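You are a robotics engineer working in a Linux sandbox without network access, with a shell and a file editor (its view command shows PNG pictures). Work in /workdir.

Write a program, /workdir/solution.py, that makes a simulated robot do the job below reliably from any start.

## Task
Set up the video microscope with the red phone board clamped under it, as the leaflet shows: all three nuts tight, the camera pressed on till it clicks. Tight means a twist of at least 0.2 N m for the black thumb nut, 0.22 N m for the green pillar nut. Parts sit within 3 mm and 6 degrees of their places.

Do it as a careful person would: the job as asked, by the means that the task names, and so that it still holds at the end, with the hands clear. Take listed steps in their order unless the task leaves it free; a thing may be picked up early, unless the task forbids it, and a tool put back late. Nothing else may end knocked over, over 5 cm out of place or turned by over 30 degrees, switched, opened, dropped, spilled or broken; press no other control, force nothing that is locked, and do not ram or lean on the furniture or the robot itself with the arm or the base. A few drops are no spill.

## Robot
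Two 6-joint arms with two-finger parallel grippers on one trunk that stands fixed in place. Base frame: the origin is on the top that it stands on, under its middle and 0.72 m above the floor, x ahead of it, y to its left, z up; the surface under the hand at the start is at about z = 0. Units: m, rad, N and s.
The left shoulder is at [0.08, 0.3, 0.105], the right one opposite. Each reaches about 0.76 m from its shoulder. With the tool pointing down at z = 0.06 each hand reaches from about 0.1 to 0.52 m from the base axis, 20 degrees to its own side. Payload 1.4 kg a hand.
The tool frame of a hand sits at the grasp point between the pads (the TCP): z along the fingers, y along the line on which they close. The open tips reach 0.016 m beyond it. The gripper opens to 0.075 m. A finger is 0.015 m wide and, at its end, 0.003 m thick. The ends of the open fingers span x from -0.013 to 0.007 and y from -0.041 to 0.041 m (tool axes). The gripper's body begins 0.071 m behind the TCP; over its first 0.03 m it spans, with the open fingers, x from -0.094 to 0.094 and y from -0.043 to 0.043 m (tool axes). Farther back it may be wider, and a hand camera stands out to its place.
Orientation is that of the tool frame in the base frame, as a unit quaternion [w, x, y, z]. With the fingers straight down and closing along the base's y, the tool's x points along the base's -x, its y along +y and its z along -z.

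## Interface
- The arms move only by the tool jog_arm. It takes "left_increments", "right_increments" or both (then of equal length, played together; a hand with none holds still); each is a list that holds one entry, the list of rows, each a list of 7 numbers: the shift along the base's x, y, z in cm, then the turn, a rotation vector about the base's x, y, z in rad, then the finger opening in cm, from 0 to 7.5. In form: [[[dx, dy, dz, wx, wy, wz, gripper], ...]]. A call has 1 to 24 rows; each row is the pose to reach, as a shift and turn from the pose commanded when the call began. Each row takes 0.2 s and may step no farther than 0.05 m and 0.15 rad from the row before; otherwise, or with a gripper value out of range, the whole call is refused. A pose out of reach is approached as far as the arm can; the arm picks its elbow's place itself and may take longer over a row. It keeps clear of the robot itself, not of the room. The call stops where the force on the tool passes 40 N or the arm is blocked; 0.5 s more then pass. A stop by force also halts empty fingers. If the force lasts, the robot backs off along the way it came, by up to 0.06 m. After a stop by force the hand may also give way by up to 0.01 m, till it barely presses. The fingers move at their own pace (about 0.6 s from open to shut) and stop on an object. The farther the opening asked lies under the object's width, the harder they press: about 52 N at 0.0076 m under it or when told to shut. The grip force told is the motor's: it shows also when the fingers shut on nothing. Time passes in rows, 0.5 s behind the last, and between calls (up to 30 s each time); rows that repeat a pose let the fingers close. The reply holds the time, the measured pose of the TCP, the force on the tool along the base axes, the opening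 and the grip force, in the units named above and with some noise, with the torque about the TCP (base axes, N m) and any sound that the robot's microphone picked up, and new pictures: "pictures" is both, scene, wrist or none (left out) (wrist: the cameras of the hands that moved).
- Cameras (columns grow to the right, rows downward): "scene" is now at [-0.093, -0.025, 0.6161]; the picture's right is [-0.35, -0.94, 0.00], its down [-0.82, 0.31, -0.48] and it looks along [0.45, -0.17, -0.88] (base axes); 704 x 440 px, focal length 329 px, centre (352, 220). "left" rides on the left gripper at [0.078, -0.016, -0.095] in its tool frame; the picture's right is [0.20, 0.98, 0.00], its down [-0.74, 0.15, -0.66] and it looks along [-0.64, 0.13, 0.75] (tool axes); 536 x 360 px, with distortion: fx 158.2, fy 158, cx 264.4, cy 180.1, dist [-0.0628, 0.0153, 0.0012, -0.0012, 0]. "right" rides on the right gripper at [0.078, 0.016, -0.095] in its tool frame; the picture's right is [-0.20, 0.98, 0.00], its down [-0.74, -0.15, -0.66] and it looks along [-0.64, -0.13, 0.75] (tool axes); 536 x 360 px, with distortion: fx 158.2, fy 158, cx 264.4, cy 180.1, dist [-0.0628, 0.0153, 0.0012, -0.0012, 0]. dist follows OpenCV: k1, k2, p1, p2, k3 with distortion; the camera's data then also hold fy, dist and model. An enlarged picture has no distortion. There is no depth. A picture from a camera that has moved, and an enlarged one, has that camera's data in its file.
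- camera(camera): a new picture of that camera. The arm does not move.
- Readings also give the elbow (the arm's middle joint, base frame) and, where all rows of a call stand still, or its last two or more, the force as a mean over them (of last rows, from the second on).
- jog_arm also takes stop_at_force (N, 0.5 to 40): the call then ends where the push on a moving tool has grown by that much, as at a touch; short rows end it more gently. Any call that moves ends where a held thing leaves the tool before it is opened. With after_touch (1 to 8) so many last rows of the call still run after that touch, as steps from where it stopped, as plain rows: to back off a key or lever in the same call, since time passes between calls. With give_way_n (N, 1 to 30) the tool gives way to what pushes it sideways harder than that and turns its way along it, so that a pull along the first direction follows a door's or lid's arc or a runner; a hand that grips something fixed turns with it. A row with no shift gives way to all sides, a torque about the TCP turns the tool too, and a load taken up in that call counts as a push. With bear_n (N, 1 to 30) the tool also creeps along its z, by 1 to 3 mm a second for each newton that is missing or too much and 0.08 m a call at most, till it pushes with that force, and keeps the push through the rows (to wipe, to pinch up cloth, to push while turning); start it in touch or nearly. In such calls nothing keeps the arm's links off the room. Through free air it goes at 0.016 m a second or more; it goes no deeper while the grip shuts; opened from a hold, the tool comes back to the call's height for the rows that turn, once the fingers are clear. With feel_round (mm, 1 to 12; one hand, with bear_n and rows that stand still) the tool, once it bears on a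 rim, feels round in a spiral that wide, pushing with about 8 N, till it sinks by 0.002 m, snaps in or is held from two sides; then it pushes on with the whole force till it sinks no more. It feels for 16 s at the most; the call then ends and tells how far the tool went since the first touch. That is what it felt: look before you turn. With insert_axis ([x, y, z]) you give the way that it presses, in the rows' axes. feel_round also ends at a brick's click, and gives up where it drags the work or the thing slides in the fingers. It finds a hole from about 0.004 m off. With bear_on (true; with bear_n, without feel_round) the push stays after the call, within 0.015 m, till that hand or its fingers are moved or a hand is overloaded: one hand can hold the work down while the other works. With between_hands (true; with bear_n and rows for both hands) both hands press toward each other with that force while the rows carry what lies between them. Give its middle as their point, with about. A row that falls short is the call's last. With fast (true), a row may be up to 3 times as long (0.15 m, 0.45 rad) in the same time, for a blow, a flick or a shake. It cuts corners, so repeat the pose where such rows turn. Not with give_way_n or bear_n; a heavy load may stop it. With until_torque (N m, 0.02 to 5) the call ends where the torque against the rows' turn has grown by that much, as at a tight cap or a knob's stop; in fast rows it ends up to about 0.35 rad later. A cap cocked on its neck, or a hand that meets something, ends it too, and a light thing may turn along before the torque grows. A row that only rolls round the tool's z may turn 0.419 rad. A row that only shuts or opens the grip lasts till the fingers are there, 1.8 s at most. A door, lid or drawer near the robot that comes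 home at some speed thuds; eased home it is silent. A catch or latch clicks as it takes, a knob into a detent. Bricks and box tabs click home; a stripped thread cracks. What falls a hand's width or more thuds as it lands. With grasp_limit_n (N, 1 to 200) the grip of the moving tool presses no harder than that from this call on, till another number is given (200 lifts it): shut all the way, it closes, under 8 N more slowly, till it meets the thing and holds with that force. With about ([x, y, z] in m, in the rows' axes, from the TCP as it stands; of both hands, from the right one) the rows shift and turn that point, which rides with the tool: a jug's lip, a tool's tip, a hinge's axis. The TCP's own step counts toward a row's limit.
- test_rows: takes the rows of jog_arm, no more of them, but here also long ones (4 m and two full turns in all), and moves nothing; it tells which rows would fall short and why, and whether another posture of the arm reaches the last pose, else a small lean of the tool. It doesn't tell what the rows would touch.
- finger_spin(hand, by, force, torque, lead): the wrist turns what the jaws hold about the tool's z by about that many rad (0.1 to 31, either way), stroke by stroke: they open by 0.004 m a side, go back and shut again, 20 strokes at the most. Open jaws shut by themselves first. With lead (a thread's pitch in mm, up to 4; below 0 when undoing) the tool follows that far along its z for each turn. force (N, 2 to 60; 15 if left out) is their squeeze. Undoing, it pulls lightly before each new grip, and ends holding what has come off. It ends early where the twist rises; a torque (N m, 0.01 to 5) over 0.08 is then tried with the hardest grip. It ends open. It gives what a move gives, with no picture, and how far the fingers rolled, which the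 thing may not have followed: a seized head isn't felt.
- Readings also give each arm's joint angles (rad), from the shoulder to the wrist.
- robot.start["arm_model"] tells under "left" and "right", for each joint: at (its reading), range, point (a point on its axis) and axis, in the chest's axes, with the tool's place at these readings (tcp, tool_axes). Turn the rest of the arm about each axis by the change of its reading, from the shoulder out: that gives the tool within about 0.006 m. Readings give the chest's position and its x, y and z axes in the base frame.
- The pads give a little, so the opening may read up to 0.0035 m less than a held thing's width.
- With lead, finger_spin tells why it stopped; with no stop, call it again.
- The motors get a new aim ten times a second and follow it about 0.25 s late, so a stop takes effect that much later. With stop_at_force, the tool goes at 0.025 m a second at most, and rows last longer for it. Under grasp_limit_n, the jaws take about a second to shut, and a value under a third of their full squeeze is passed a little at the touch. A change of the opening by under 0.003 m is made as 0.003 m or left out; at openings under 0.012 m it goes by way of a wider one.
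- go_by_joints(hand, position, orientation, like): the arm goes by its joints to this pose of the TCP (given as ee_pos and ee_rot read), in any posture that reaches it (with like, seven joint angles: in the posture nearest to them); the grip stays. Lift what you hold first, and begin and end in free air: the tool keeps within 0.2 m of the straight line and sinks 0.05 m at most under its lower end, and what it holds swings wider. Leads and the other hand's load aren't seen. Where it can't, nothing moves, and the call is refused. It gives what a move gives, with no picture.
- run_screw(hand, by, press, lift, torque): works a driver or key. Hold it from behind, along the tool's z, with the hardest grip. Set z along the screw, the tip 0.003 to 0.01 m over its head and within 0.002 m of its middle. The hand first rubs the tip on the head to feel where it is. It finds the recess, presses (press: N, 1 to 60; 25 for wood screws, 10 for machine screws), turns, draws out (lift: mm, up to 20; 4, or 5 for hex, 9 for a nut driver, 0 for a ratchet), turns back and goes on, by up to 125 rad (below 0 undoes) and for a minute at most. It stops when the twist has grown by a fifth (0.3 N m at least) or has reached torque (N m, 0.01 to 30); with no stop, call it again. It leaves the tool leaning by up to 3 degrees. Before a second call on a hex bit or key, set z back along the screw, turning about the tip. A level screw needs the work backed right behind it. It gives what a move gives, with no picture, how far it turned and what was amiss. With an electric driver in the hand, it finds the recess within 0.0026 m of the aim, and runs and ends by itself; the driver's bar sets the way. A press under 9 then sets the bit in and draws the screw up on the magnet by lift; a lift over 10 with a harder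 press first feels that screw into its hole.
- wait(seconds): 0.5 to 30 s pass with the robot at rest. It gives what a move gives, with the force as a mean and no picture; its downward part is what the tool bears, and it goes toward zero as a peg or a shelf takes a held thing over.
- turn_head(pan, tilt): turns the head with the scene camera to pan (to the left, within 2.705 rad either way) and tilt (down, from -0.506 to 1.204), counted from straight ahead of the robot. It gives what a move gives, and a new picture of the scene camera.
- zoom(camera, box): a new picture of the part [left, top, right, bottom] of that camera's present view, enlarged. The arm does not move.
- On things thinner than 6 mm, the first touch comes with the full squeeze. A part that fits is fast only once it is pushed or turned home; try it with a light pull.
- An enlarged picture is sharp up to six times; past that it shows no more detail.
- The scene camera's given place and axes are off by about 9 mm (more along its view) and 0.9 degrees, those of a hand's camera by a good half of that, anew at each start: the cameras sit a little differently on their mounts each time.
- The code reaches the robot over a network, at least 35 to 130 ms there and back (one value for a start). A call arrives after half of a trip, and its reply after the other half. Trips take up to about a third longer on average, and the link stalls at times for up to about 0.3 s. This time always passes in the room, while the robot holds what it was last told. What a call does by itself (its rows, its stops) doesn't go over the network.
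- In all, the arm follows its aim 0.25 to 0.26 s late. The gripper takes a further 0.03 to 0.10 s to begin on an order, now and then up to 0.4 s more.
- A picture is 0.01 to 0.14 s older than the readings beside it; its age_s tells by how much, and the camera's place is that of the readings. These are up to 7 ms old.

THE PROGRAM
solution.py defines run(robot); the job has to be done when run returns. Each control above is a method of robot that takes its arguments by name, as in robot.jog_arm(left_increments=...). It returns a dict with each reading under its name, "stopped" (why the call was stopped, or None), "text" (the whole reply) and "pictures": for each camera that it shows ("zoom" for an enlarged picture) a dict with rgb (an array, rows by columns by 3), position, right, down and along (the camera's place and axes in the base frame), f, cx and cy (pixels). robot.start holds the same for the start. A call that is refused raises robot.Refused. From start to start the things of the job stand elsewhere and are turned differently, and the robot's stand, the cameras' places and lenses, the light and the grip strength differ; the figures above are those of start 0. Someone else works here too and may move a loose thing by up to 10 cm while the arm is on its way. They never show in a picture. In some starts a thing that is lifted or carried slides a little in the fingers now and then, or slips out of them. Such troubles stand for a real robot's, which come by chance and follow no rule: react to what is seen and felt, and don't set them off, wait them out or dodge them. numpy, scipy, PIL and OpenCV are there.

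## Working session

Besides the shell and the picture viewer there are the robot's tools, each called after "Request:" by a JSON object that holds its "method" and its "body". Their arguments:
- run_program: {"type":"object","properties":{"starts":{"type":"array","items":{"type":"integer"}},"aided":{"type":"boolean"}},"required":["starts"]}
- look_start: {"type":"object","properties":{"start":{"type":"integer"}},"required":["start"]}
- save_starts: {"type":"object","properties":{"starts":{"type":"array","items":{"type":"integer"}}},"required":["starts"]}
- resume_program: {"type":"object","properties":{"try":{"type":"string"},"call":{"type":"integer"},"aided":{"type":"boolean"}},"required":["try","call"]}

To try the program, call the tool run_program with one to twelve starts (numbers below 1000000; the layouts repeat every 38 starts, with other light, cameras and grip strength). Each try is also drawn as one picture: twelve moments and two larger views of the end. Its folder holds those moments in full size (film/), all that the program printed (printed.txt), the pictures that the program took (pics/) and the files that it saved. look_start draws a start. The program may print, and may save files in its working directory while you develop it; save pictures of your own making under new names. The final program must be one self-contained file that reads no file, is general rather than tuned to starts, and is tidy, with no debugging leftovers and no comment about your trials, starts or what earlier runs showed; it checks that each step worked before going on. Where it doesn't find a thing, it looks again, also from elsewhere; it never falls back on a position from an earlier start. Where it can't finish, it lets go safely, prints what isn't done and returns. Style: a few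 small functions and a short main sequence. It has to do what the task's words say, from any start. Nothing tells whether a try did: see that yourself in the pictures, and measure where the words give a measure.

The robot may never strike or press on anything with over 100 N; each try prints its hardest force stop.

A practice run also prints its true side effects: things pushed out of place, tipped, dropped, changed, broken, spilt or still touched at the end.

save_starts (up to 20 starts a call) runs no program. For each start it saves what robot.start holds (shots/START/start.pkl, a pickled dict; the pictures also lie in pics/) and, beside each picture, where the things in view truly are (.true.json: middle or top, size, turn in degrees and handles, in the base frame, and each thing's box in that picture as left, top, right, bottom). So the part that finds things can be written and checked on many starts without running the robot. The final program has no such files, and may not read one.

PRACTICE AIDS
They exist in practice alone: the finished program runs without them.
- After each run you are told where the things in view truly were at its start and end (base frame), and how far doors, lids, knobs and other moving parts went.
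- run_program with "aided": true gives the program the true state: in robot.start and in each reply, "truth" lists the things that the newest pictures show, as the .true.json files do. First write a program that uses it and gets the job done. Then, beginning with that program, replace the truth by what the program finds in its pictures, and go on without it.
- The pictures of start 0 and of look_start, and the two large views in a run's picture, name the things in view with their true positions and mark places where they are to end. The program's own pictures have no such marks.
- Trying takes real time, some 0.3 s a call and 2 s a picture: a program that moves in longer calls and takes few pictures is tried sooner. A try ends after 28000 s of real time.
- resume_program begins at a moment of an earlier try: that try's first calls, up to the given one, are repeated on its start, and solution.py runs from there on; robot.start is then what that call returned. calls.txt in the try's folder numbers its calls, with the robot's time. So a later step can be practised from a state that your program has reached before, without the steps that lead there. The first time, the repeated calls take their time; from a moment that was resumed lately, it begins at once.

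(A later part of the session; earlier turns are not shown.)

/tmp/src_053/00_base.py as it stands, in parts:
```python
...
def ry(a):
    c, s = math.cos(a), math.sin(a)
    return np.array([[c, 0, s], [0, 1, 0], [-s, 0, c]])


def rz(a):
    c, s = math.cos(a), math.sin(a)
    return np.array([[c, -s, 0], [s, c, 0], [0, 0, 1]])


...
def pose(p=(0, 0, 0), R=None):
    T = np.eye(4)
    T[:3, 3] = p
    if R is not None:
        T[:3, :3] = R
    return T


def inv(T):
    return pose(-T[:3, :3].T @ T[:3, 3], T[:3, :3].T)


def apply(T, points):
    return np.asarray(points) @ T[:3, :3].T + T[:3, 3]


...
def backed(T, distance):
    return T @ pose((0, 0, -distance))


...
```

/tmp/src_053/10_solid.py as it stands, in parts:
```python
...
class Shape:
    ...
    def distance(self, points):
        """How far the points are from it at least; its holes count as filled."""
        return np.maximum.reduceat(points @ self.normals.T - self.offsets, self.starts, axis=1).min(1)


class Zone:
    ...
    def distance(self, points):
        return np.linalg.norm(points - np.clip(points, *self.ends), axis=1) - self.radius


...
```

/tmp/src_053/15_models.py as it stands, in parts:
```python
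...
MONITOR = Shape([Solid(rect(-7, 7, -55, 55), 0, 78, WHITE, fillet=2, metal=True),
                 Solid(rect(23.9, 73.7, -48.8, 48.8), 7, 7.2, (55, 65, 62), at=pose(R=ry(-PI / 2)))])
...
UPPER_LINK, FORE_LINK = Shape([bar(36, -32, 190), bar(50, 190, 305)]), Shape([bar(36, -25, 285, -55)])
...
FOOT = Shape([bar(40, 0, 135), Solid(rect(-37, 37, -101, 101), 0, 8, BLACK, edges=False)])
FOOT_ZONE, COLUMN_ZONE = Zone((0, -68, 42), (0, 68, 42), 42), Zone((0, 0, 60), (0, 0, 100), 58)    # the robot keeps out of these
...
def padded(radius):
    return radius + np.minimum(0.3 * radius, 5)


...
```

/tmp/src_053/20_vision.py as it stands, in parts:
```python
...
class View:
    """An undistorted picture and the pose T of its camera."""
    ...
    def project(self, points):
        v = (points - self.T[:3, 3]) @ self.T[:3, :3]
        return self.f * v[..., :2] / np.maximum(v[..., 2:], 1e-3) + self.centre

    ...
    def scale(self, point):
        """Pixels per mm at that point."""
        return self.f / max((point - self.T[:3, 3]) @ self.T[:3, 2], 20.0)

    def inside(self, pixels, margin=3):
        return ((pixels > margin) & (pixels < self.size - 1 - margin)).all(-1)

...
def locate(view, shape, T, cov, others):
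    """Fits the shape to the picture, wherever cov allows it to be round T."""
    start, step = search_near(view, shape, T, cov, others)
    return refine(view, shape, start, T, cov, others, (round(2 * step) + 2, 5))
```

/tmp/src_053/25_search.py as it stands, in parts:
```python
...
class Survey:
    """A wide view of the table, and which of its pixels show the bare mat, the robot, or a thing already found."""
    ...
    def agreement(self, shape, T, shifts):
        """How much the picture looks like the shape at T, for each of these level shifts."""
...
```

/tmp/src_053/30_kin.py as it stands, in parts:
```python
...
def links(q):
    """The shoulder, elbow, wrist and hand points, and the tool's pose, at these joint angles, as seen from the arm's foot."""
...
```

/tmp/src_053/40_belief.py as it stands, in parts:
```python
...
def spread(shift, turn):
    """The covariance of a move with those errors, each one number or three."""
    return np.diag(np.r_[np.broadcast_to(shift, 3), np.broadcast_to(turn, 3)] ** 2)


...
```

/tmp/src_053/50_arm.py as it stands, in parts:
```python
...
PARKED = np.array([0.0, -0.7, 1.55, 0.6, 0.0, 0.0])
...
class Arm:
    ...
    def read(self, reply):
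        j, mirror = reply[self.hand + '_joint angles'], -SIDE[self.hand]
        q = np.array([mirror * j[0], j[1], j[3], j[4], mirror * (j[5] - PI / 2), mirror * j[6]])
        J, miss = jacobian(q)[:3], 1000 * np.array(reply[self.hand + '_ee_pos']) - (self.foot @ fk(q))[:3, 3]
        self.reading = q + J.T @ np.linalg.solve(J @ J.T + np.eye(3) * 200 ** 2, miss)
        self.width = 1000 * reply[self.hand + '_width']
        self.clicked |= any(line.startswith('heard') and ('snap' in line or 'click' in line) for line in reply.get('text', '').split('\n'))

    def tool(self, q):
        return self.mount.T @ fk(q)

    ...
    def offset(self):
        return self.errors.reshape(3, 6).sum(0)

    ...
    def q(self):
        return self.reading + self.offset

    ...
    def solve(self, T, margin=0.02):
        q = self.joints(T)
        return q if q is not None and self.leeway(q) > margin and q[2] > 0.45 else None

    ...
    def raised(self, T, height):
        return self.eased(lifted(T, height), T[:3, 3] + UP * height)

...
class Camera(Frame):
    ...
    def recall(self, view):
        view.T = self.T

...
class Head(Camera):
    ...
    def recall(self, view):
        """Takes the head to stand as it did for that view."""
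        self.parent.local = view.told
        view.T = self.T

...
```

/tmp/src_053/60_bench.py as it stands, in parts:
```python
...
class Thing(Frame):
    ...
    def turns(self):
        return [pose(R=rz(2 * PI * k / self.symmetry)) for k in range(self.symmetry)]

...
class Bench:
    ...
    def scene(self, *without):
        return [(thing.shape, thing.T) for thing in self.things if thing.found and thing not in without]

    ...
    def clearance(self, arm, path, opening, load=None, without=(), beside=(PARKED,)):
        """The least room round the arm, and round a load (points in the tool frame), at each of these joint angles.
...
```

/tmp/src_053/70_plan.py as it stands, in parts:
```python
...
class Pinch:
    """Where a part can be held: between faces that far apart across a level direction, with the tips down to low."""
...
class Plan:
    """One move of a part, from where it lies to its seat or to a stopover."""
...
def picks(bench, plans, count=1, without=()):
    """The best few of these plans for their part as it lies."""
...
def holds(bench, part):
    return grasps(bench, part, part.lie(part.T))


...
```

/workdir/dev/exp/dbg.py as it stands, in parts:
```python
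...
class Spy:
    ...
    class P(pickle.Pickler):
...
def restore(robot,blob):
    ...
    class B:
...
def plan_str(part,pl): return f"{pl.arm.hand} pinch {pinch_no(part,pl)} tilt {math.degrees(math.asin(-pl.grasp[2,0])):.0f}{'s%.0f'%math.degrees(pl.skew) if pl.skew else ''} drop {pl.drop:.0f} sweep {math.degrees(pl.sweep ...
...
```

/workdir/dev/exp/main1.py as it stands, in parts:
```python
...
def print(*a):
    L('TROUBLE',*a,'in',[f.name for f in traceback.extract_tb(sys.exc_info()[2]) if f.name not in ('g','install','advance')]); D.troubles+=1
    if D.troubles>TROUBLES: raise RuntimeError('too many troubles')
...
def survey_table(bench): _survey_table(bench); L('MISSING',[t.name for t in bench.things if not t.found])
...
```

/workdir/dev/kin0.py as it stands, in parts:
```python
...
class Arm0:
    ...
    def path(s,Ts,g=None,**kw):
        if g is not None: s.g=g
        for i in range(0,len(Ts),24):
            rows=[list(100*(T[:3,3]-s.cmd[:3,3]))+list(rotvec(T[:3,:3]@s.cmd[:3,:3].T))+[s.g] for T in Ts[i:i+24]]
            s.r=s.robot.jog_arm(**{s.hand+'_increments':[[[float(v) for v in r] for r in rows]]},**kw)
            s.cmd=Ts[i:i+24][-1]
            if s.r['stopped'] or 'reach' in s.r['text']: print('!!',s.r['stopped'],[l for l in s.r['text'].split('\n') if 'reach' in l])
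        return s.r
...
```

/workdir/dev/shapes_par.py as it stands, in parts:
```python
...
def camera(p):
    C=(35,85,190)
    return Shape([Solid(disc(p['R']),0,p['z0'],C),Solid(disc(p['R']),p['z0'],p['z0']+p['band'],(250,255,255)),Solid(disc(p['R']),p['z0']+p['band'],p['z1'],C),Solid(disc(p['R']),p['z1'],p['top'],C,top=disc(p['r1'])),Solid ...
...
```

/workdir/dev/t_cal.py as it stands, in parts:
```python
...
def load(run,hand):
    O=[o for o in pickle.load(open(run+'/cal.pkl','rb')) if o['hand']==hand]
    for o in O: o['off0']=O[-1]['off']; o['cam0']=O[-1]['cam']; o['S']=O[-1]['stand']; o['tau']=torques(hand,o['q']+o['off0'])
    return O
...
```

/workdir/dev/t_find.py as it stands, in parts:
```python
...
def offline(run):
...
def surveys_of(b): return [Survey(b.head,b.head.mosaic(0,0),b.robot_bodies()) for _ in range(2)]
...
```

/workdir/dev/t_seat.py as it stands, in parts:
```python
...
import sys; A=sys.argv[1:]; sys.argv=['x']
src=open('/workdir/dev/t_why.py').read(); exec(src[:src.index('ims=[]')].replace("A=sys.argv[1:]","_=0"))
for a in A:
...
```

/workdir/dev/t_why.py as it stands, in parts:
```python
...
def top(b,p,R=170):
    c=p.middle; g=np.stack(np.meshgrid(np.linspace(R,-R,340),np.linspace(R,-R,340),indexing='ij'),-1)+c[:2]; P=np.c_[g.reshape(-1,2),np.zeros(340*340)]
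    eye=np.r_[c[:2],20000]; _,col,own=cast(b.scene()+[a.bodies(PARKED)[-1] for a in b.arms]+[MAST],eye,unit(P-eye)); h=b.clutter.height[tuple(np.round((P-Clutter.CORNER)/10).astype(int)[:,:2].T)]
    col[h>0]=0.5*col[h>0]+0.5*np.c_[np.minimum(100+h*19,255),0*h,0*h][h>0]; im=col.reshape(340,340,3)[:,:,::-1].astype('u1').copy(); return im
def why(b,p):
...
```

```bash
cd /workdir; cat dev/src/25_search*; cat dev/t_find.py | cut -c1-220
```

```text
# ---------------------------------------------------------------- finding things by colour and outline

def tones(rgb):
    """Colours as two ratios and a brightness, all logarithmic."""
    red, green, blue = np.moveaxis(np.log(np.asarray(rgb, np.float32) + 15), -1, 0)
    return np.stack([red - green, blue - green, np.maximum(np.maximum(red, green), blue)], -1)


def likeness(seen, expected):
    """How well tones agree, from 0 to 1; shade and shine change a colour's depth more than its hue."""
    d, depth = seen - expected, np.hypot(expected[..., 0], expected[..., 1])
    width = 0.085 + 0.07 * (expected[..., 2] < 4.35)
    deeper = dots(d[..., :2], unit(expected[..., :2])) ** 2
    hue = (dots(d[..., :2], d[..., :2]) - deeper) / (width + 0.17 * depth) ** 2
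    return np.exp(-0.5 * (hue + deeper / (width + 0.36 * depth) ** 2 + (d[..., 2] / 0.5) ** 2))


def is_mat(seen):
    d = seen - tones(TABLE_COLOUR)
    return (np.hypot(d[..., 0], d[..., 1]) < 0.075) & (d[..., 2] > -0.9) & (d[..., 2] < 0.4)


TABLE_GRID = np.array([(x, y, 0.0) for x in range(-60, 760, 20) for y in range(-900, 700, 20)])


class Survey:
    """A wide view of the table, and which of its pixels show the bare mat, the robot, or a thing already found."""

    def __init__(self, camera, view, robot_bodies):
        self.camera, self.view, self.bodies = camera, view, robot_bodies
        colours = self.lookup(view.rgb, view.project(TABLE_GRID[view.inside(view.project(TABLE_GRID))]))
        mat = TABLE_COLOUR
        for width in (0.09, 0.06, 0.04):
            alike = colours[np.hypot(*(tones(colours) - tones(mat))[:, :2].T) < width]
            mat = np.median(alike, axis=0) if len(alike) else mat
        self.rgb = cv2.transform(cv2.GaussianBlur(view.rgb, (0, 0), 1.0), np.diag(TABLE_COLOUR / mat))
        self.mat = np.concatenate([is_mat(tones(rows)) for rows in np.array_split(self.rgb, 12)])
        self.robot, self.covered = np.zeros_like(self.mat), np.zeros_like(self.mat)
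        for shape, T in robot_bodies:
            for solid in shape.solids:
                self.robot |= self.outline(solid, T, 3)
        _, labels, stats, _ = cv2.connectedComponentsWithStats(np.uint8(self.robot & ~self.mat))
        self.robot &= (stats[:, cv2.CC_STAT_AREA] > 0.02 * labels.size)[labels]          # a small patch beside a link is no part of it
        self.explained = self.robot & ~self.mat

    def outline(self, solid, T, margin):
        mask, corners = np.zeros(self.mat.shape, np.uint8), apply(T, solid.corners)
        corners = corners[(corners - self.view.T[:3, 3]) @ self.view.T[:3, 2] > 15]
        if len(corners):
            hull = cv2.convexHull(np.clip(self.view.project(corners), -20000, 20000).astype(np.int32))
            cv2.fillConvexPoly(mask, hull, 1)
            cv2.polylines(mask, [hull], True, 1, int(2 * margin * self.view.scale(corners.mean(0))) + 1)
        return mask > 0

    def explain(self, shape, T):
        for solid in shape.solids:
            mask = self.outline(solid, T, 4)
            self.covered |= mask
            self.explained[mask] |= likeness(tones(self.rgb[mask]), tones(0.85 * solid.colour)) > 0.1

    def lookup(self, image, pixels):
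        at = np.clip(np.round(pixels).astype(int), 0, self.view.size - 1)
        return image[at[..., 1], at[..., 0]]

    def blots(self, shape, height):
        """Places at that height of the patches that show neither the mat nor anything known, and how well their sizes suit the shape."""
        odd = cv2.morphologyEx(np.uint8(~(self.mat | self.covered | self.robot)), cv2.MORPH_OPEN, np.ones((5, 5)))
        _, _, stats, centres = cv2.connectedComponentsWithStats(odd)
        places = self.view.on_level(centres[1:], height)
        areas = stats[1:, cv2.CC_STAT_AREA] / np.array([self.view.scale(place) for place in places]) ** 2
        return places, np.exp(-np.log(areas / shape.radius ** 2 / 1.5) ** 2)

    def candidates(self, shape, lie, turns, most):
        """Places where the shape's colours fill the space over its footprint and the mat lies round it, the likeliest first."""
        middle, floor, cells = apply(lie, shape.middle), apply(lie, shape.corners)[:, 2].min(), int(1.3 * shape.radius / 3) + 4
        patch = np.stack(np.meshgrid(*[3.0 * np.arange(-cells, cells + 1)] * 2, [-3000]), -1).reshape(-1, 3)
        depth = cast([(shape, lie)], middle + 3000 * UP, unit(patch))[0].reshape(2 * cells + 1, -1)
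        footprint = np.isfinite(depth)
        height = np.median(middle[2] - floor + 3000 - depth[footprint])
        grid = np.stack(np.meshgrid(np.arange(-80, 800, 3.0), np.arange(-950, 750, 3.0), floor), -1)[:, :, 0]
        colours = {tuple(solid.colour) for solid in shape.solids if solid.radius > 0.3 * shape.radius} - {BRIGHT}
        like, mat, sighted = np.ones(grid.shape[:2], np.float32), np.zeros(grid.shape[:2], np.float32), False
        for share in (0.2, 0.5, 0.85) if height > 12 else (0.7,):
            pixels = self.view.project(grid + UP * share * height)
            seen, bare = tones(self.lookup(self.rgb, pixels)), self.lookup(self.mat, pixels)
            known = ~self.lookup(self.explained, pixels) & self.view.inside(pixels)
            alike = np.max([likeness(seen, tones(0.85 * np.array(colour))) for colour in colours], 0)
            like = np.where(known, np.minimum(like, ndimage.grey_closing(2 * alike * ~bare, 3)), like)
            mat, sighted = np.maximum(mat, np.where(known, bare, 0.4)), sighted | known
        away = 3 * ndimage.distance_transform_edt(~footprint) - 0.2 * height
        strength = np.zeros(like.shape)
        for turn in turns:
            inner, rim = (ndimage.rotate(mask / mask.sum(), -math.degrees(turn), reshape=False, order=1) for mask in (footprint, (away > 2) & (away < 11)))
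            filled, unseen = cv2.filter2D(like * sighted, -1, inner), cv2.filter2D(np.float32(~sighted), -1, inner)
            filled += np.minimum(0.4 * unseen, filled) - 0.7 * cv2.filter2D(like * sighted, -1, rim)
            strength = np.maximum(strength, filled * np.minimum(1.6 * cv2.filter2D(mat, -1, rim), 1))
        peaks = (strength == ndimage.maximum_filter(strength, int(shape.radius / 3) + 3)) & (strength > max(0.05, 0.3 * strength.max()))
        return grid[peaks][np.argsort(-strength[peaks])[:most]]

    def agreement(self, shape, T, shifts):
        """How much the picture looks like the shape at T, for each of these level shifts."""
        view, middle = self.view, apply(T, shape.middle)
        corners, rim = view.project(apply(T, shape.corners)), 5 * view.scale(middle)
        lo, hi = corners.min(0) - rim, corners.max(0) + rim
        step = math.sqrt(np.prod(hi - lo) / 400)
        pixels = np.stack(np.meshgrid(np.arange(lo[0], hi[0], step), np.arange(lo[1], hi[1], step)), -1)
        _, colour, owner = cast([(shape, T)], view.T[:3, 3], view.rays(pixels.reshape(-1, 2)))
        inside = (owner == 0).reshape(pixels.shape[:2])
        distance, nearest = ndimage.distance_transform_edt(~inside, return_indices=True)
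        used = distance <= max(rim / step, 1)
        expected, inside = tones(colour).reshape(*inside.shape, 3)[nearest[0], nearest[1]][used], inside[used]
        at = pixels[used] + (view.project(middle + shifts) - view.project(middle))[:, None]
        like = likeness(tones(self.lookup(self.rgb, at)), expected) * ~self.lookup(self.mat, at)
        like = np.where(self.lookup(self.explained, at) | ~view.inside(at, 0), 0.25, like)
        return like @ np.where(inside, 1 / max(inside.sum(), 1), -0.7 / max((~inside).sum(), 1))

    def find(self, thing, lie, others):
        """The best fit of a thing that lies so, turned any way, with its merit. What has fallen may lie aslant or on top of something."""
        shape, symmetry, aslant = thing.shape, thing.symmetry if abs(lie[2, 2]) > 0.7 else 1, 0.012 + 0.09 * thing.dropped
        reach = np.linspace(-1, 1, 9) * max(0.22 * shape.radius, 6)
        shifts = np.array([(x, y, 0) for x in reach for y in reach])
        turns = np.arange(0, 2 * PI / symmetry - 0.01, min(11 / shape.radius, 0.26))
        blots, suits = self.blots(shape, apply(lie, shape.middle)[2])
        guesses = []
        for place in (*self.candidates(shape, lie, turns, 5), *blots[np.argsort(-suits)[:min(3, (suits > 0.4).sum())]]):
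            for turn in turns:
                T = pose(R=rz(turn)) @ lie
                T[:2, 3] += (place - apply(T, shape.middle))[:2]
                agreement = self.agreement(shape, T, shifts)
                guesses.append((agreement.max(), pose(shifts[agreement.argmax()]) @ T))
        best, tried = (0.0, None), []
        for _, T in sorted(guesses, key=lambda guess: -guess[0]):
            if len(tried) < 6 and all(norm(gap(T, U) * (1, 1, 1, 0, 0, 30)) > 14 for U in tried):
                tried.append(T)
                T = pose(shifts[self.agreement(shape, T, shifts).argmax()]) @ T
                doubt = max(2.5, 0.04 * shape.radius)
                cov = spread((doubt, doubt, 2 + 6 * thing.dropped), (aslant, aslant, 0.07 if len(turns) > 1 else 0.001))
                fit = locate(self.view, shape, T, cov, others)
                merit = fit.score * self.agreement(shape, fit.T, np.zeros((1, 3)))[0] * (fit.count > 12)
                best = max(best, (merit, fit), key=lambda found: found[0])
        return best


# offline survey on saved views: t_find.py runs/X ...
exec(open('/workdir/dev/lib.py').read())
os.chdir('/tmp'); exec(open('/workdir/dev/exp/dbg.py').read()); os.chdir('/workdir'); D.pics=False
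import resource
class Rob: pass
def offline(run):
    o=pickle.load(open(run+'/views.pkl','rb')); truth=sum((v['truth'] for v in o),[]); o=[v for v in o if v.get('cam','scene')=='scene'][:2]
    r=Rob(); r.start=pickle.load(open('/workdir/shots/0/start.pkl','rb')); b=Bench(r); add_kit(b); parts=b.parts; views=iter(o)
    for a,q in zip(b.arms,o[0]['q']): a.reading=a.aim=q
    def mosaic(pan,pts,*a):
        v=next(views); T=v['T']
        V=View(dict(rgb=cv2.imdecode(v['rgb'],1)[:,:,::-1].copy(),f=v['f'],cx=v['centre'][0]+.5,cy=v['centre'][1]+.5,position=T[:3,3]/1000,right=T[:3,0],down=T[:3,1],along=T[:3,2])); b.head.recall(V); return V
    b.head.mosaic=mosaic
    return b,parts,[truth_pose(t) for t in truth if t['name'] in TRUTH]
def surveys_of(b): return [Survey(b.head,b.head.mosaic(0,0),b.robot_bodies()) for _ in range(2)]
if __name__=='__main__':
  _sight=sight
  for run in sys.argv[1:]:
    b,parts,truth=offline(run); out=[]; t0=time.time(); M={}
    def sight(bench,thing,survey):
        r=_sight(bench,thing,survey); M.setdefault(thing,[]).append(r); return r
    survey_table(b); S=b.surveys
    for p in [b.stand]+parts:
        c=[T for n,T in truth if n==key_of(p)]; flag=''; m=max(M[p],key=lambda r:r[0])
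        if not p.found: flag='!MISSED'+(f'({min(norm(T[:3,3]-m[1].T[:3,3]) for T in c):.0f},sc{m[1].score:.2f})' if c and m[1] else '')
        elif c:
            T=min(c,key=lambda T:norm(T[:3,3]-p.T[:3,3])); s=2*PI/p.symmetry; e=norm(T[:3,3]-p.T[:3,3]); y=math.degrees((yaw_of(p.T)-yaw_of(T)+s/2)%s-s/2)
            if e>28 or (abs(y)>5 and p.symmetry<9): flag=f'!BAD({e:.0f},{y:.0f})'
        elif p is not b.stand: flag='?'
        if flag or m[0]<0.52 or os.environ.get('ALL'): out.append(f'{(key_of(p) or "stand")[:4]} {100*m[0]:.0f}'+flag)
    print(run[5:],f'{time.time()-t0:.0f}s',', '.join(out),flush=True)
    ims=[]
    for s in S:
        b.head.recall(s.view); im=overlay(s.view,b.scene()); im[s.robot]//=2; ims.append(cv2.resize(im,None,fx=.45,fy=.45,interpolation=cv2.INTER_AREA))
    cv2.imwrite(f'/tmp/survey_{run.split("start")[-1]}.png',np.hstack(ims)); del S,b
```

```bash
cd /workdir; grep -A22 "===== monitor left" runs/053_start112/dbg.txt | cut -c1-220; cat > /tmp/v1.py <<'EOF'
import sys; B=sys.argv[1:]; sys.argv=['x']; __name__='x'
exec(open('/workdir/dev/t_find.py').read())
ims=[]
for run in B:
    b,parts,truth=offline(run); S=surveys_of(b)
    for s in S[1:]:
        c=s.view.project(np.array([[627,-208,40.]]))[0].astype(int); x0,y0=max(c[0]-220,0),max(c[1]-170,0)
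        im=np.clip(s.rgb,0,255).astype('u1')[y0:y0+340,x0:x0+440,::-1].copy(); m=im.copy(); m[s.mat[y0:y0+340,x0:x0+440]]//=3
        ims.append(np.hstack([im,m])); print(run,c,im.shape)
cv2.imwrite('/workdir/m.png',np.vstack([cv2.copyMakeBorder(i,0,340-i.shape[0],0,880-i.shape[1],0) for i in ims]))
EOF
OMP_NUM_THREADS=1 python3 /tmp/v1.py runs/053_start74 runs/053_start112 runs/052_start36
```

```text
[900 1678s] ===== monitor left pinch 1 tilt 70s14 drop 0 sweep 0 cost 2.9 STOPOVER [280.05   0.09] from [ 631. -202.    4.] cpu 5 LEAN 0.00 j3 0.030
[903 1690s]   grip (39.5,) width 40.0 squeeze 0.0
[905 1695s] see#638 l monitor: ok sc 0.94 n 150 moved (3.6 0.7 2.2 | 0.2 -0.2 0.5) sd (3.4 3.4 4.5 | 0.5 0.6 1.3) px/mm 2.0
[906 1698s]   settle l 1 calls, miss (1.6 2.9 4.0 | -0.3 -0.3 0.5) F [-0.4  1.   0.3] sag 
[907 1698s] see#639 l monitor: ok sc 0.88 n 157 moved (-2.5 0.8 0.2 | 0.1 0.0 0.4) sd (1.8 1.9 1.0 | 0.3 0.3 1.2) px/mm 2.3
[910 1705s]   settle l 3 calls, miss (0.5 0.2 2.3 | -0.2 -0.3 0.1) F [-0.9  1.2  0.5] sag [ -4.  16. -15.  10.   2.   3.]
[911 1705s] see#640 l monitor: ok sc 0.93 n 226 moved (0.9 -1.4 0.7 | -0.1 -0.2 -0.3) sd (1.7 1.7 0.8 | 0.2 0.3 1.2) px/mm 2.2
[914 1712s]   settle l 3 calls, miss (-0.3 0.5 -6.6 | 0.3 0.5 0.1) F [-0.2  0.1 -0.4] sag [ -5.   9. -22.  13.   3.   5.]
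[915 1714s] TROUBLE something is in the way at the monitor; trying again in ['fetch']
[916 1715s] SEARCH monitor
[918 1715s]   find merit 0.13 [ 526. -310.    2.]
[924 1726s]   find merit 0.20 [582. 165.   3.]
[933 1733s]   find merit 0.33 [577. 164.   5.]
[943 1740s]   find merit 0.21 [580. 165.   4.]
[949 1752s]   find merit 0.16 [-69.  88.   4.]
[956 1769s]   find merit 0.14 [ -64. -208.    4.]
[958 1779s]   grip (75.0,) width 75.0 squeeze 0.1
[962 1786s]   find merit 0.18 [ 522. -373.    6.]
[965 1797s]   grip (75.0,) width 75.0 squeeze 0.1
[968 1802s]   find merit 0.03 [371. 202.   5.]
[971 1811s]   find merit 0.24 [317. 352.   4.]
[974 1819s]   find merit 0.34 [235. 358.   5.]
[977 1827s]   find merit 0.11 [540. 188.   1.]
runs/053_start74 [768 380] (340, 440, 3)
runs/053_start112 [743 353] (340, 440, 3)
runs/052_start36 [755 365] (340, 440, 3)
```

View /workdir/m.png

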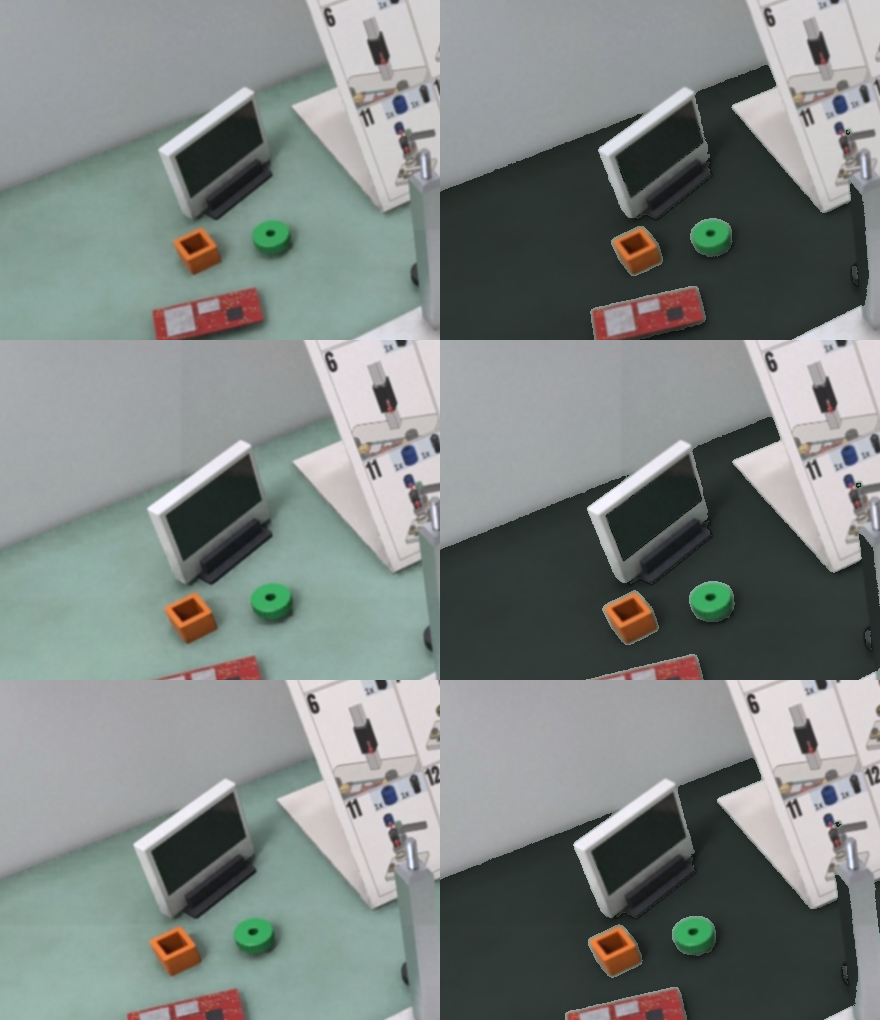

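```bash
cd /workdir; cat > /tmp/v2.py <<'EOF'
import sys; B=sys.argv[1:]; sys.argv=['x']; __name__='x'
exec(open('/workdir/dev/t_find.py').read())
_c=Survey.candidates
def cand(s,shape,lie,turns,most):
    r=_c(s,shape,lie,turns,40)
    if shape is MONITOR: print('  cands',len(r),[tuple(map(int,p[:2])) for p in r[:12]])
    return r[:most]
Survey.candidates=cand
for run in B:
    b,parts,truth=offline(run); print(run); survey_table(b); p=parts[15]; print(p.found,p.T[:3,3])
    s=b.surveys[1]; s.camera.recall(s.view)
    T=pose((630,-204,4),rz(math.radians(20))); 
    if not p.found:
        sh=np.array([(x,y,0) for x in range(-15,16,3) for y in range(-15,16,3)]); a=s.agreement(MONITOR,T,sh); T=pose(sh[a.argmax()])@T; f=locate(s.view,MONITOR,T,spread((3,3,2),(.012,.012,.07)),[]); print('true',a.max(),f.score,s.agreement(MONITOR,f.T,np.zeros((1,3))))
EOF
OMP_NUM_THREADS=1 python3 /tmp/v2.py runs/053_start74 runs/053_start112 runs/052_start36; grep -n "TABLE_COLOUR =" dev/src/*; grep -h "MISSING.*monitor" runs/04[5-9]*/dbg.txt runs/05*/dbg.txt | wc -l; grep -l "MISSING.*monitor" runs/04[5-9]*/dbg.txt runs/05*/dbg.txt
```

```text
runs/053_start74
  cands 35 [(568, 151), (553, 553), (106, -356), (523, 199), (553, -320), (517, 487), (-80, 304), (610, -206), (310, 499), (250, 298), (49, -251), (427, 346)]
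  cands 31 [(91, 295), (64, 244), (568, 151), (553, -323), (520, 199), (544, -722), (412, -812), (610, -209), (-80, -305), (274, 304), (427, 322), (517, 373)]
False [0. 0. 0.]
true 0.6891965964050284 0.910063423981874 [0.7]
runs/053_start112
  cands 24 [(-80, 313), (103, -308), (70, -245), (568, 163), (556, 568), (520, 211), (559, -305), (517, 499), (613, -194), (235, 313), (427, 346), (427, 340)]
  cands 27 [(568, 163), (556, -314), (520, 208), (394, -803), (541, -698), (235, 313), (616, -197), (427, 355), (-80, -305), (514, -638), (520, 328), (520, 274)]
False [0. 0. 0.]
true 0.6613343587247158 0.9043414601916346 [0.66]
runs/052_start36
  cands 28 [(-80, 304), (100, -314), (64, -242), (565, 160), (-80, 238), (553, 562), (517, 208), (553, -308), (520, 502), (610, -197), (-5, -23), (235, 310)]
  cands 26 [(565, 160), (556, -314), (517, 205), (550, -716), (610, -200), (376, -803), (250, 307), (-80, -320), (259, 382), (424, 352), (-80, -89), (16, -8)]
True [ 628.77 -200.      3.99]
dev/src/10_solid.py:108:TABLE_COLOUR = np.array([134.0, 158.0, 149.0])
6
runs/045_start14/dbg.txt
runs/045_start5/dbg.txt
runs/048_start5/dbg.txt
runs/049_start21/dbg.txt
runs/053_start59/dbg.txt
runs/053_start74/dbg.txt
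```

```bash
cd /workdir; cat dev/ck.py | cut -c1-220; ls runs/053_start58/ | grep ck_; grep "===== blue\|TROUBLE" runs/049_start20/dbg.txt | cut -c1-200; grep -B1 -A3 "blue camera" runs/053_start58/dbg.txt | head -20 | cut -c1-200
```

```text
exec(open('/workdir/dev/lib.py').read())
os.chdir('/tmp'); exec(open('/workdir/dev/exp/dbg.py').read()); os.chdir('/workdir')
class Rob: pass
def load_ck(f): return restore(Rob(),base64.b64encode(open(f,'rb').read()))
def load_obs(run):
    out=[]
    with open(run+'/obs.pkl','rb') as f:
        while True:
            try: o=pickle.load(f)
            except EOFError: break
            C=o['C']; o['view']=View(dict(rgb=cv2.imdecode(o['jpg'],1),f=o['f'],cx=o['centre'][0]+.5,cy=o['centre'][1]+.5,position=C[:3,3]/1000,right=C[:3,0],down=C[:3,1],along=C[:3,2]))
            o['others']=[(SHAPES[n] if isinstance(n,str) else fingers(round(n[1]),n[2]),U) for n,U in o['others'] if isinstance(n,str) or 0<=n[1]<80]; out.append(o)
    return out
def big(view,items,others=(),up=2,gamma=1):
    im=cv2.resize(np.clip(255*(np.clip(view.rgb,0,255)/255)**gamma,0,255).astype('u1')[:,:,::-1],None,fx=up,fy=up,interpolation=cv2.INTER_CUBIC)
    for shape,T in items:
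        e=Edges(view,shape,T,others)
        if not len(e.local): continue
        px,off,w=e.peaks(T,5); good=(w*np.exp(-0.5*(off/1.3)**2)).max(1)>0.3
        for u,g in zip((px+.5)*up-.5,good): cv2.circle(im,(int(round(u[0])),int(round(u[1]))),1,(0,255,0) if g else (0,0,255),-1)
    return im
ck_0_57.z
ck_10_641.z
ck_11_702.z
ck_12_744.z
ck_13_845.z
ck_14_891.z
ck_15_891.z
ck_1_89.z
ck_2_146.z
ck_3_184.z
ck_4_224.z
ck_5_310.z
ck_6_415.z
ck_7_477.z
ck_8_519.z
ck_9_562.z
ck_end_932.z
[632 1208s] TROUBLE the focus arm slipped out of the fingers; trying again in ['set_down', 'travel', 'swing', 'swing', 'send', 'send']
[787 1590s] TROUBLE the focus arm is not to be found
[26 15s]   find merit 0.48 [ 148. -273.    0.]
[26 15s] see#4 s blue camera: ok sc 0.78 n 223 moved (0.0 0.1 0.0 | -0.0 -0.0 0.5) sd (0.4 0.4 0.6 | 0.2 0.2 2.1) px/mm 1.4
[26 15s]   find merit 0.62 [479. 205.  -2.]
[26 15s]   find merit 0.64 [479. 206.  -2.]
[26 15s] see#5 s left gold clamp: ok sc 0.93 n 62 moved (0.4 0.0 -0.5 | -0.2 0.1 0.1) sd (0.6 0.3 0.7 | 0.2 0.2 0.4) px/mm 1.1
--
[891 1763s] CHECKPOINT 14 891
[891 1763s] TROUBLE no hand can take the blue camera as it lies
[891 1763s] SKIP blue camera
[891 1763s] CHECKPOINT 15 891
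[891 1763s] ===== monitor right pinch 4 tilt 45 drop 0 sweep 0 cost 2.2  from [519.  35.   4.] cpu 1 LEAN 0.00 j3 0.055
[894 1780s]   grip (27,) width 26.8 squeeze 0.0
```

```bash
cd /workdir; cat > /tmp/v3.py <<'EOF'
import sys; B=sys.argv[1:]; sys.argv=['x']
exec(open('/workdir/dev/t_why.py').read().replace('B=sys.argv[1:]','B0=B; B=[]'))
r=Rob(); r.start=pickle.load(open('/workdir/shots/0/start.pkl','rb'))
b,_,parts=restore(r,base64.b64encode(open(B0[0],'rb').read())); p=parts[int(B0[1])]
for a in b.arms: builtins.print(a.hand,a.offset.round(3),a.mount.T[:3,3]); a.reading=a.aim=PARKED-a.offset
why(b,p); cv2.imwrite('/workdir/m.png',cv2.resize(top(b,p,260),None,fx=2,fy=2))
builtins.print(len(holds(b,p)),[plan_str(p,x) for x in picks(b,holds(b,p),3)])
EOF
OMP_NUM_THREADS=1 python3 /tmp/v3.py runs/053_start58/ck_14_891.z 14
```

```text
left [ 0.01  0.   -0.    0.06 -0.   -0.01] [ 72.44 302.26  -0.53]
right [-0.01  0.01 -0.01  0.06 -0.04 -0.03] [  68.76 -302.18   -3.36]
blue camera [ 146. -276.] 1 reachable 632
    -0.2 right pinch 0 tilt -40s-26 d ('camera', np.float64(5.9), 'ball22', 0)
    -0.9 right pinch 0 tilt -40 drop  ('camera', np.float64(1.8), 'ball29', 0)
    -3.6 right pinch 0 tilt -40s26 dr ('camera', np.float64(6.0), 'ball25', 0)
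    -4.1 right pinch 0 tilt -30 drop  ('camera', np.float64(1.6), 'ball29', 0)
    -4.5 right pinch 0 tilt -30s-26 d ('camera', np.float64(5.9), 'ball22', 0)
36 []
```

View /workdir/m.png

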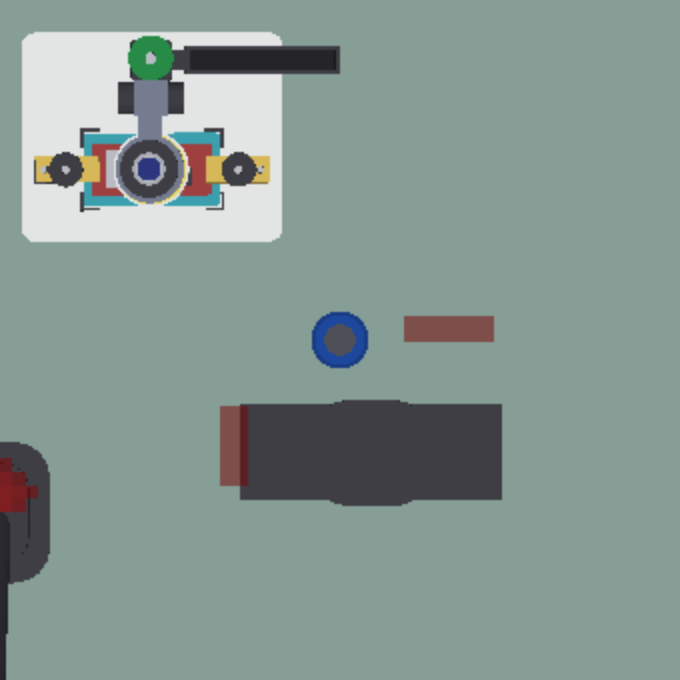

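```bash
cd /workdir; cat > /tmp/v4.py <<'EOF'
import sys; B=sys.argv[1:]; sys.argv=['x']
exec(open('/workdir/dev/t_why.py').read().replace('B=sys.argv[1:]','B0=B; B=[]'))
r=Rob(); r.start=pickle.load(open('/workdir/shots/0/start.pkl','rb'))
b,_,parts=restore(r,base64.b64encode(open(B0[0],'rb').read())); p=parts[int(B0[1])]
for a in b.arms: a.reading=a.aim=PARKED-a.offset
arm=b.arms[1]
def parts_of(path,opening):
    balls=np.array([arm.balls(q,opening) for q in path]); r=padded(balls[...,3]); P=balls[...,:3].reshape(-1,3); rr=r.ravel()
    o={'table':P[:,2]+6-rr,'clut':b.clutter.distance(P)+6-rr,'zone':FOOT_ZONE.distance(apply(inv(arm.foot),P))-rr-4,'FOOT':FOOT.distance(apply(inv(arm.foot),P))-rr-4,
       'upper':np.concatenate([np.r_[[99]*8,UPPER_LINK.distance(apply(inv(arm.mount.T@pose(links(q)[0],rz(q[0])@ry(q[1]))),balls[k,8:,:3]))-r[k,8:]-6] for k,q in enumerate(path)]),
       'things':np.min([s.distance(apply(inv(T),P)) for s,T in b.scene(p)],0)-rr}
    return ' '.join(f'{k} {v.min():.0f}#{v.argmin()%balls.shape[1]}/{v.argmin()//balls.shape[1]}' for k,v in o.items() if v.min()<12)
for low in (8,16,26):
  res=[]
  for t in range(-60,31,5):
    best=None
    for turn in p.turns():
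        pin=Pinch(44,low,36); pl=Plan(p,arm,pin,pin.tool(1,math.radians(t)),0); tool=p.T@turn@pl.grasp
        poses=[tool,backed(tool,16),backed(tool,32),arm.raised(tool,32)]; path=[arm.solve(T) for T in poses]
        if any(q is None for q in path): continue
        room=b.clearance(arm,path,pl.opening).min()
        if best is None or room>best[0]: best=(room,f'low {low} t{t} z{tool[:3,2].round(1)} x{tool[:3,0].round(1)} q{path[0].round(2)} '+parts_of(path,pl.opening))
    if best: res.append(best)
  for x in sorted(res,reverse=True)[:5]: builtins.print('%.1f'%x[0],x[1])
EOF
OMP_NUM_THREADS=1 python3 /tmp/v4.py runs/053_start58/ck_14_891.z 14
```

```text
-0.1 low 8 t-45 z[-0.6  0.3 -0.7] x[-0.6  0.3  0.7] q[-0.23  0.32  2.35  1.25 -0.2   0.19] table 1#97/0 upper -0#19/3
-0.5 low 8 t-40 z[-0.6  0.3 -0.8] x[-0.7  0.4  0.6] q[-0.22  0.22  2.38  1.22 -0.19  0.22] table 11#97/0 upper -0#25/3
-0.7 low 8 t-35 z[-0.5  0.3 -0.8] x[-0.7  0.4  0.6] q[-0.21  0.13  2.42  1.2  -0.18  0.25] upper -1#35/3
-2.3 low 8 t-30 z[-0.4  0.2 -0.9] x[-0.8  0.4  0.5] q[-0.19  0.03  2.45  1.18 -0.17  0.27] upper -2#35/3
-5.8 low 8 t-25 z[-0.4  0.2 -0.9] x[-0.8  0.4  0.4] q[-0.17 -0.07  2.48  1.16 -0.15  0.3 ] upper -6#45/3
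-1.8 low 16 t-50 z[-0.7  0.4 -0.6] x[-0.6  0.3  0.8] q[-0.24  0.39  2.31  1.31 -0.21  0.17] table -0#97/0 upper -2#13/3
-3.3 low 16 t-45 z[-0.6  0.3 -0.7] x[-0.6  0.3  0.7] q[-0.23  0.3   2.34  1.29 -0.2   0.19] table 9#97/0 upper -3#13/3
-4.0 low 16 t-40 z[-0.6  0.3 -0.8] x[-0.7  0.4  0.6] q[-0.22  0.2   2.37  1.26 -0.19  0.22] upper -4#19/3
-4.2 low 16 t-30 z[-0.4  0.2 -0.9] x[-0.8  0.4  0.5] q[-0.19  0.01  2.43  1.22 -0.17  0.27] upper -4#35/3
-4.5 low 16 t-35 z[-0.5  0.3 -0.8] x[-0.7  0.4  0.6] q[-0.21  0.1   2.4   1.24 -0.18  0.24] upper -5#25/3
-1.1 low 26 t-55 z[-0.7  0.4 -0.6] x[-0.5  0.3  0.8] q[-0.25  0.46  2.26  1.38 -0.22  0.14] table 0#97/0 upper -1#13/3
-2.6 low 26 t-50 z[-0.7  0.4 -0.6] x[-0.6  0.3  0.8] q[-0.24  0.36  2.29  1.36 -0.21  0.17] table 10#97/0 upper -3#13/3
-4.1 low 26 t-45 z[-0.6  0.3 -0.7] x[-0.6  0.3  0.7] q[-0.23  0.27  2.31  1.33 -0.2   0.19] upper -4#13/3
-4.7 low 26 t-35 z[-0.6  0.1 -0.8] x[-0.8  0.2  0.6] q[-0.04  0.12  2.33  1.3  -0.13  0.16] upper -2#107/0 things -5#105/2
-5.7 low 26 t-15 z[-0.3  0.1 -1. ] x[-0.9  0.2  0.3] q[ 0.01 -0.27  2.46  1.21 -0.08  0.25] FOOT 1#106/0 upper -6#106/0 things 2#6/2
```

```bash
cd /workdir; grep -A45 "SEARCH green" runs/053_start66/dbg.txt | grep "merit\|FOUND" | cut -c1-70 | tr '\n' ';'; cat > /tmp/v5.py <<'EOF'
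import sys; B=sys.argv[1:]; sys.argv=['x']; __name__='x'
exec(open('/workdir/dev/t_find.py').read())
o=pickle.load(open(B[0]+'/views.pkl','rb')); P=np.array([eval(B[1])],float); ims=[]
for k,v in enumerate(o):
    T=v['T']; rgb=cv2.imdecode(v['rgb'],1); V=View(dict(rgb=rgb,f=v['f'],cx=v['centre'][0]+.5,cy=v['centre'][1]+.5,position=T[:3,3]/1000,right=T[:3,0],down=T[:3,1],along=T[:3,2]))
    if (P[0]-T[:3,3])@T[:3,2]<20 or not V.inside(V.project(P))[0]: continue
    c=V.project(P)[0]; s=V.scale(P[0]); h=70*s; im=cv2.warpAffine(rgb,np.array([[100/h,0,100-c[0]*100/h],[0,100/h,100-c[1]*100/h]]),(200,200)); cv2.putText(im,f"{k} {v['cam']} {s:.1f}",(3,14),0,.5,(255,0,255),2); ims.append(im)
while len(ims)%6: ims.append(ims[0]*0)
cv2.imwrite('/workdir/m.png',np.vstack([np.hstack(ims[k:k+6]) for k in range(0,len(ims),6)])); print(len(o))
EOF
OMP_NUM_THREADS=1 python3 /tmp/v5.py runs/053_start66 "(468,-233,8)"
```

```text
[103 165s]   find merit 0.39 [ 462. -231.   -1.];[107 174s]   find merit 0.18 [ 470. -238.   -1.];[116 177s]   find merit 0.19 [ 470. -237.   -0.];[126 182s]   find merit 0.35 [ 470. -237.   -0.];[132 191s]   find merit 0.13 [361. 691.  -2.];[139 205s]   find merit 0.00 None;[143 216s]   find merit 0.40 [ 469. -235.    0.];[147 227s]   find merit 0.02 [678. 241.  -6.];[152 240s]   find merit 0.00 None;[155 247s]   find merit 0.01 [762.  18.  -5.];[160 261s]   find merit 0.00 [  99. -350.    2.];[164 270s]   find merit 0.00 None;[168 280s]   find merit 0.29 [ 468. -243.    0.];[172 292s]   find merit 0.17 [ 467. -251.   -2.];[176 305s]   find merit 0.21 [ 469. -239.    3.];[180 317s]   find merit 0.13 [370. 690.   1.];[180 317s] FOUND NOT green nut [0. 0. 0.] up 1.00 views 16;[775 1492s]   find merit 0.00 None;[779 1498s]   find merit 0.04 [ 657. -660.   -4.];[788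 1502s]   find merit 0.13 [355. 693.  -1.];[798 1506s]   find merit 0.02 [ -62. -372.    1.];[804 1517s]   find merit 0.13 [354. 693.  -2.];[811 1532s]   find merit 0.03 [ 785. -539.    1.];[817 1547s]   find merit 0.01 [544. 263.  -2.];[820 1553s]   find merit 0.02 [  43. -258.   -0.];[826 1567s]   find merit 0.52 [ 467. -231.    0.];[826 1567s] FOUND green nut [ 468. -228.    0.] up 1.00 views 9;35
```

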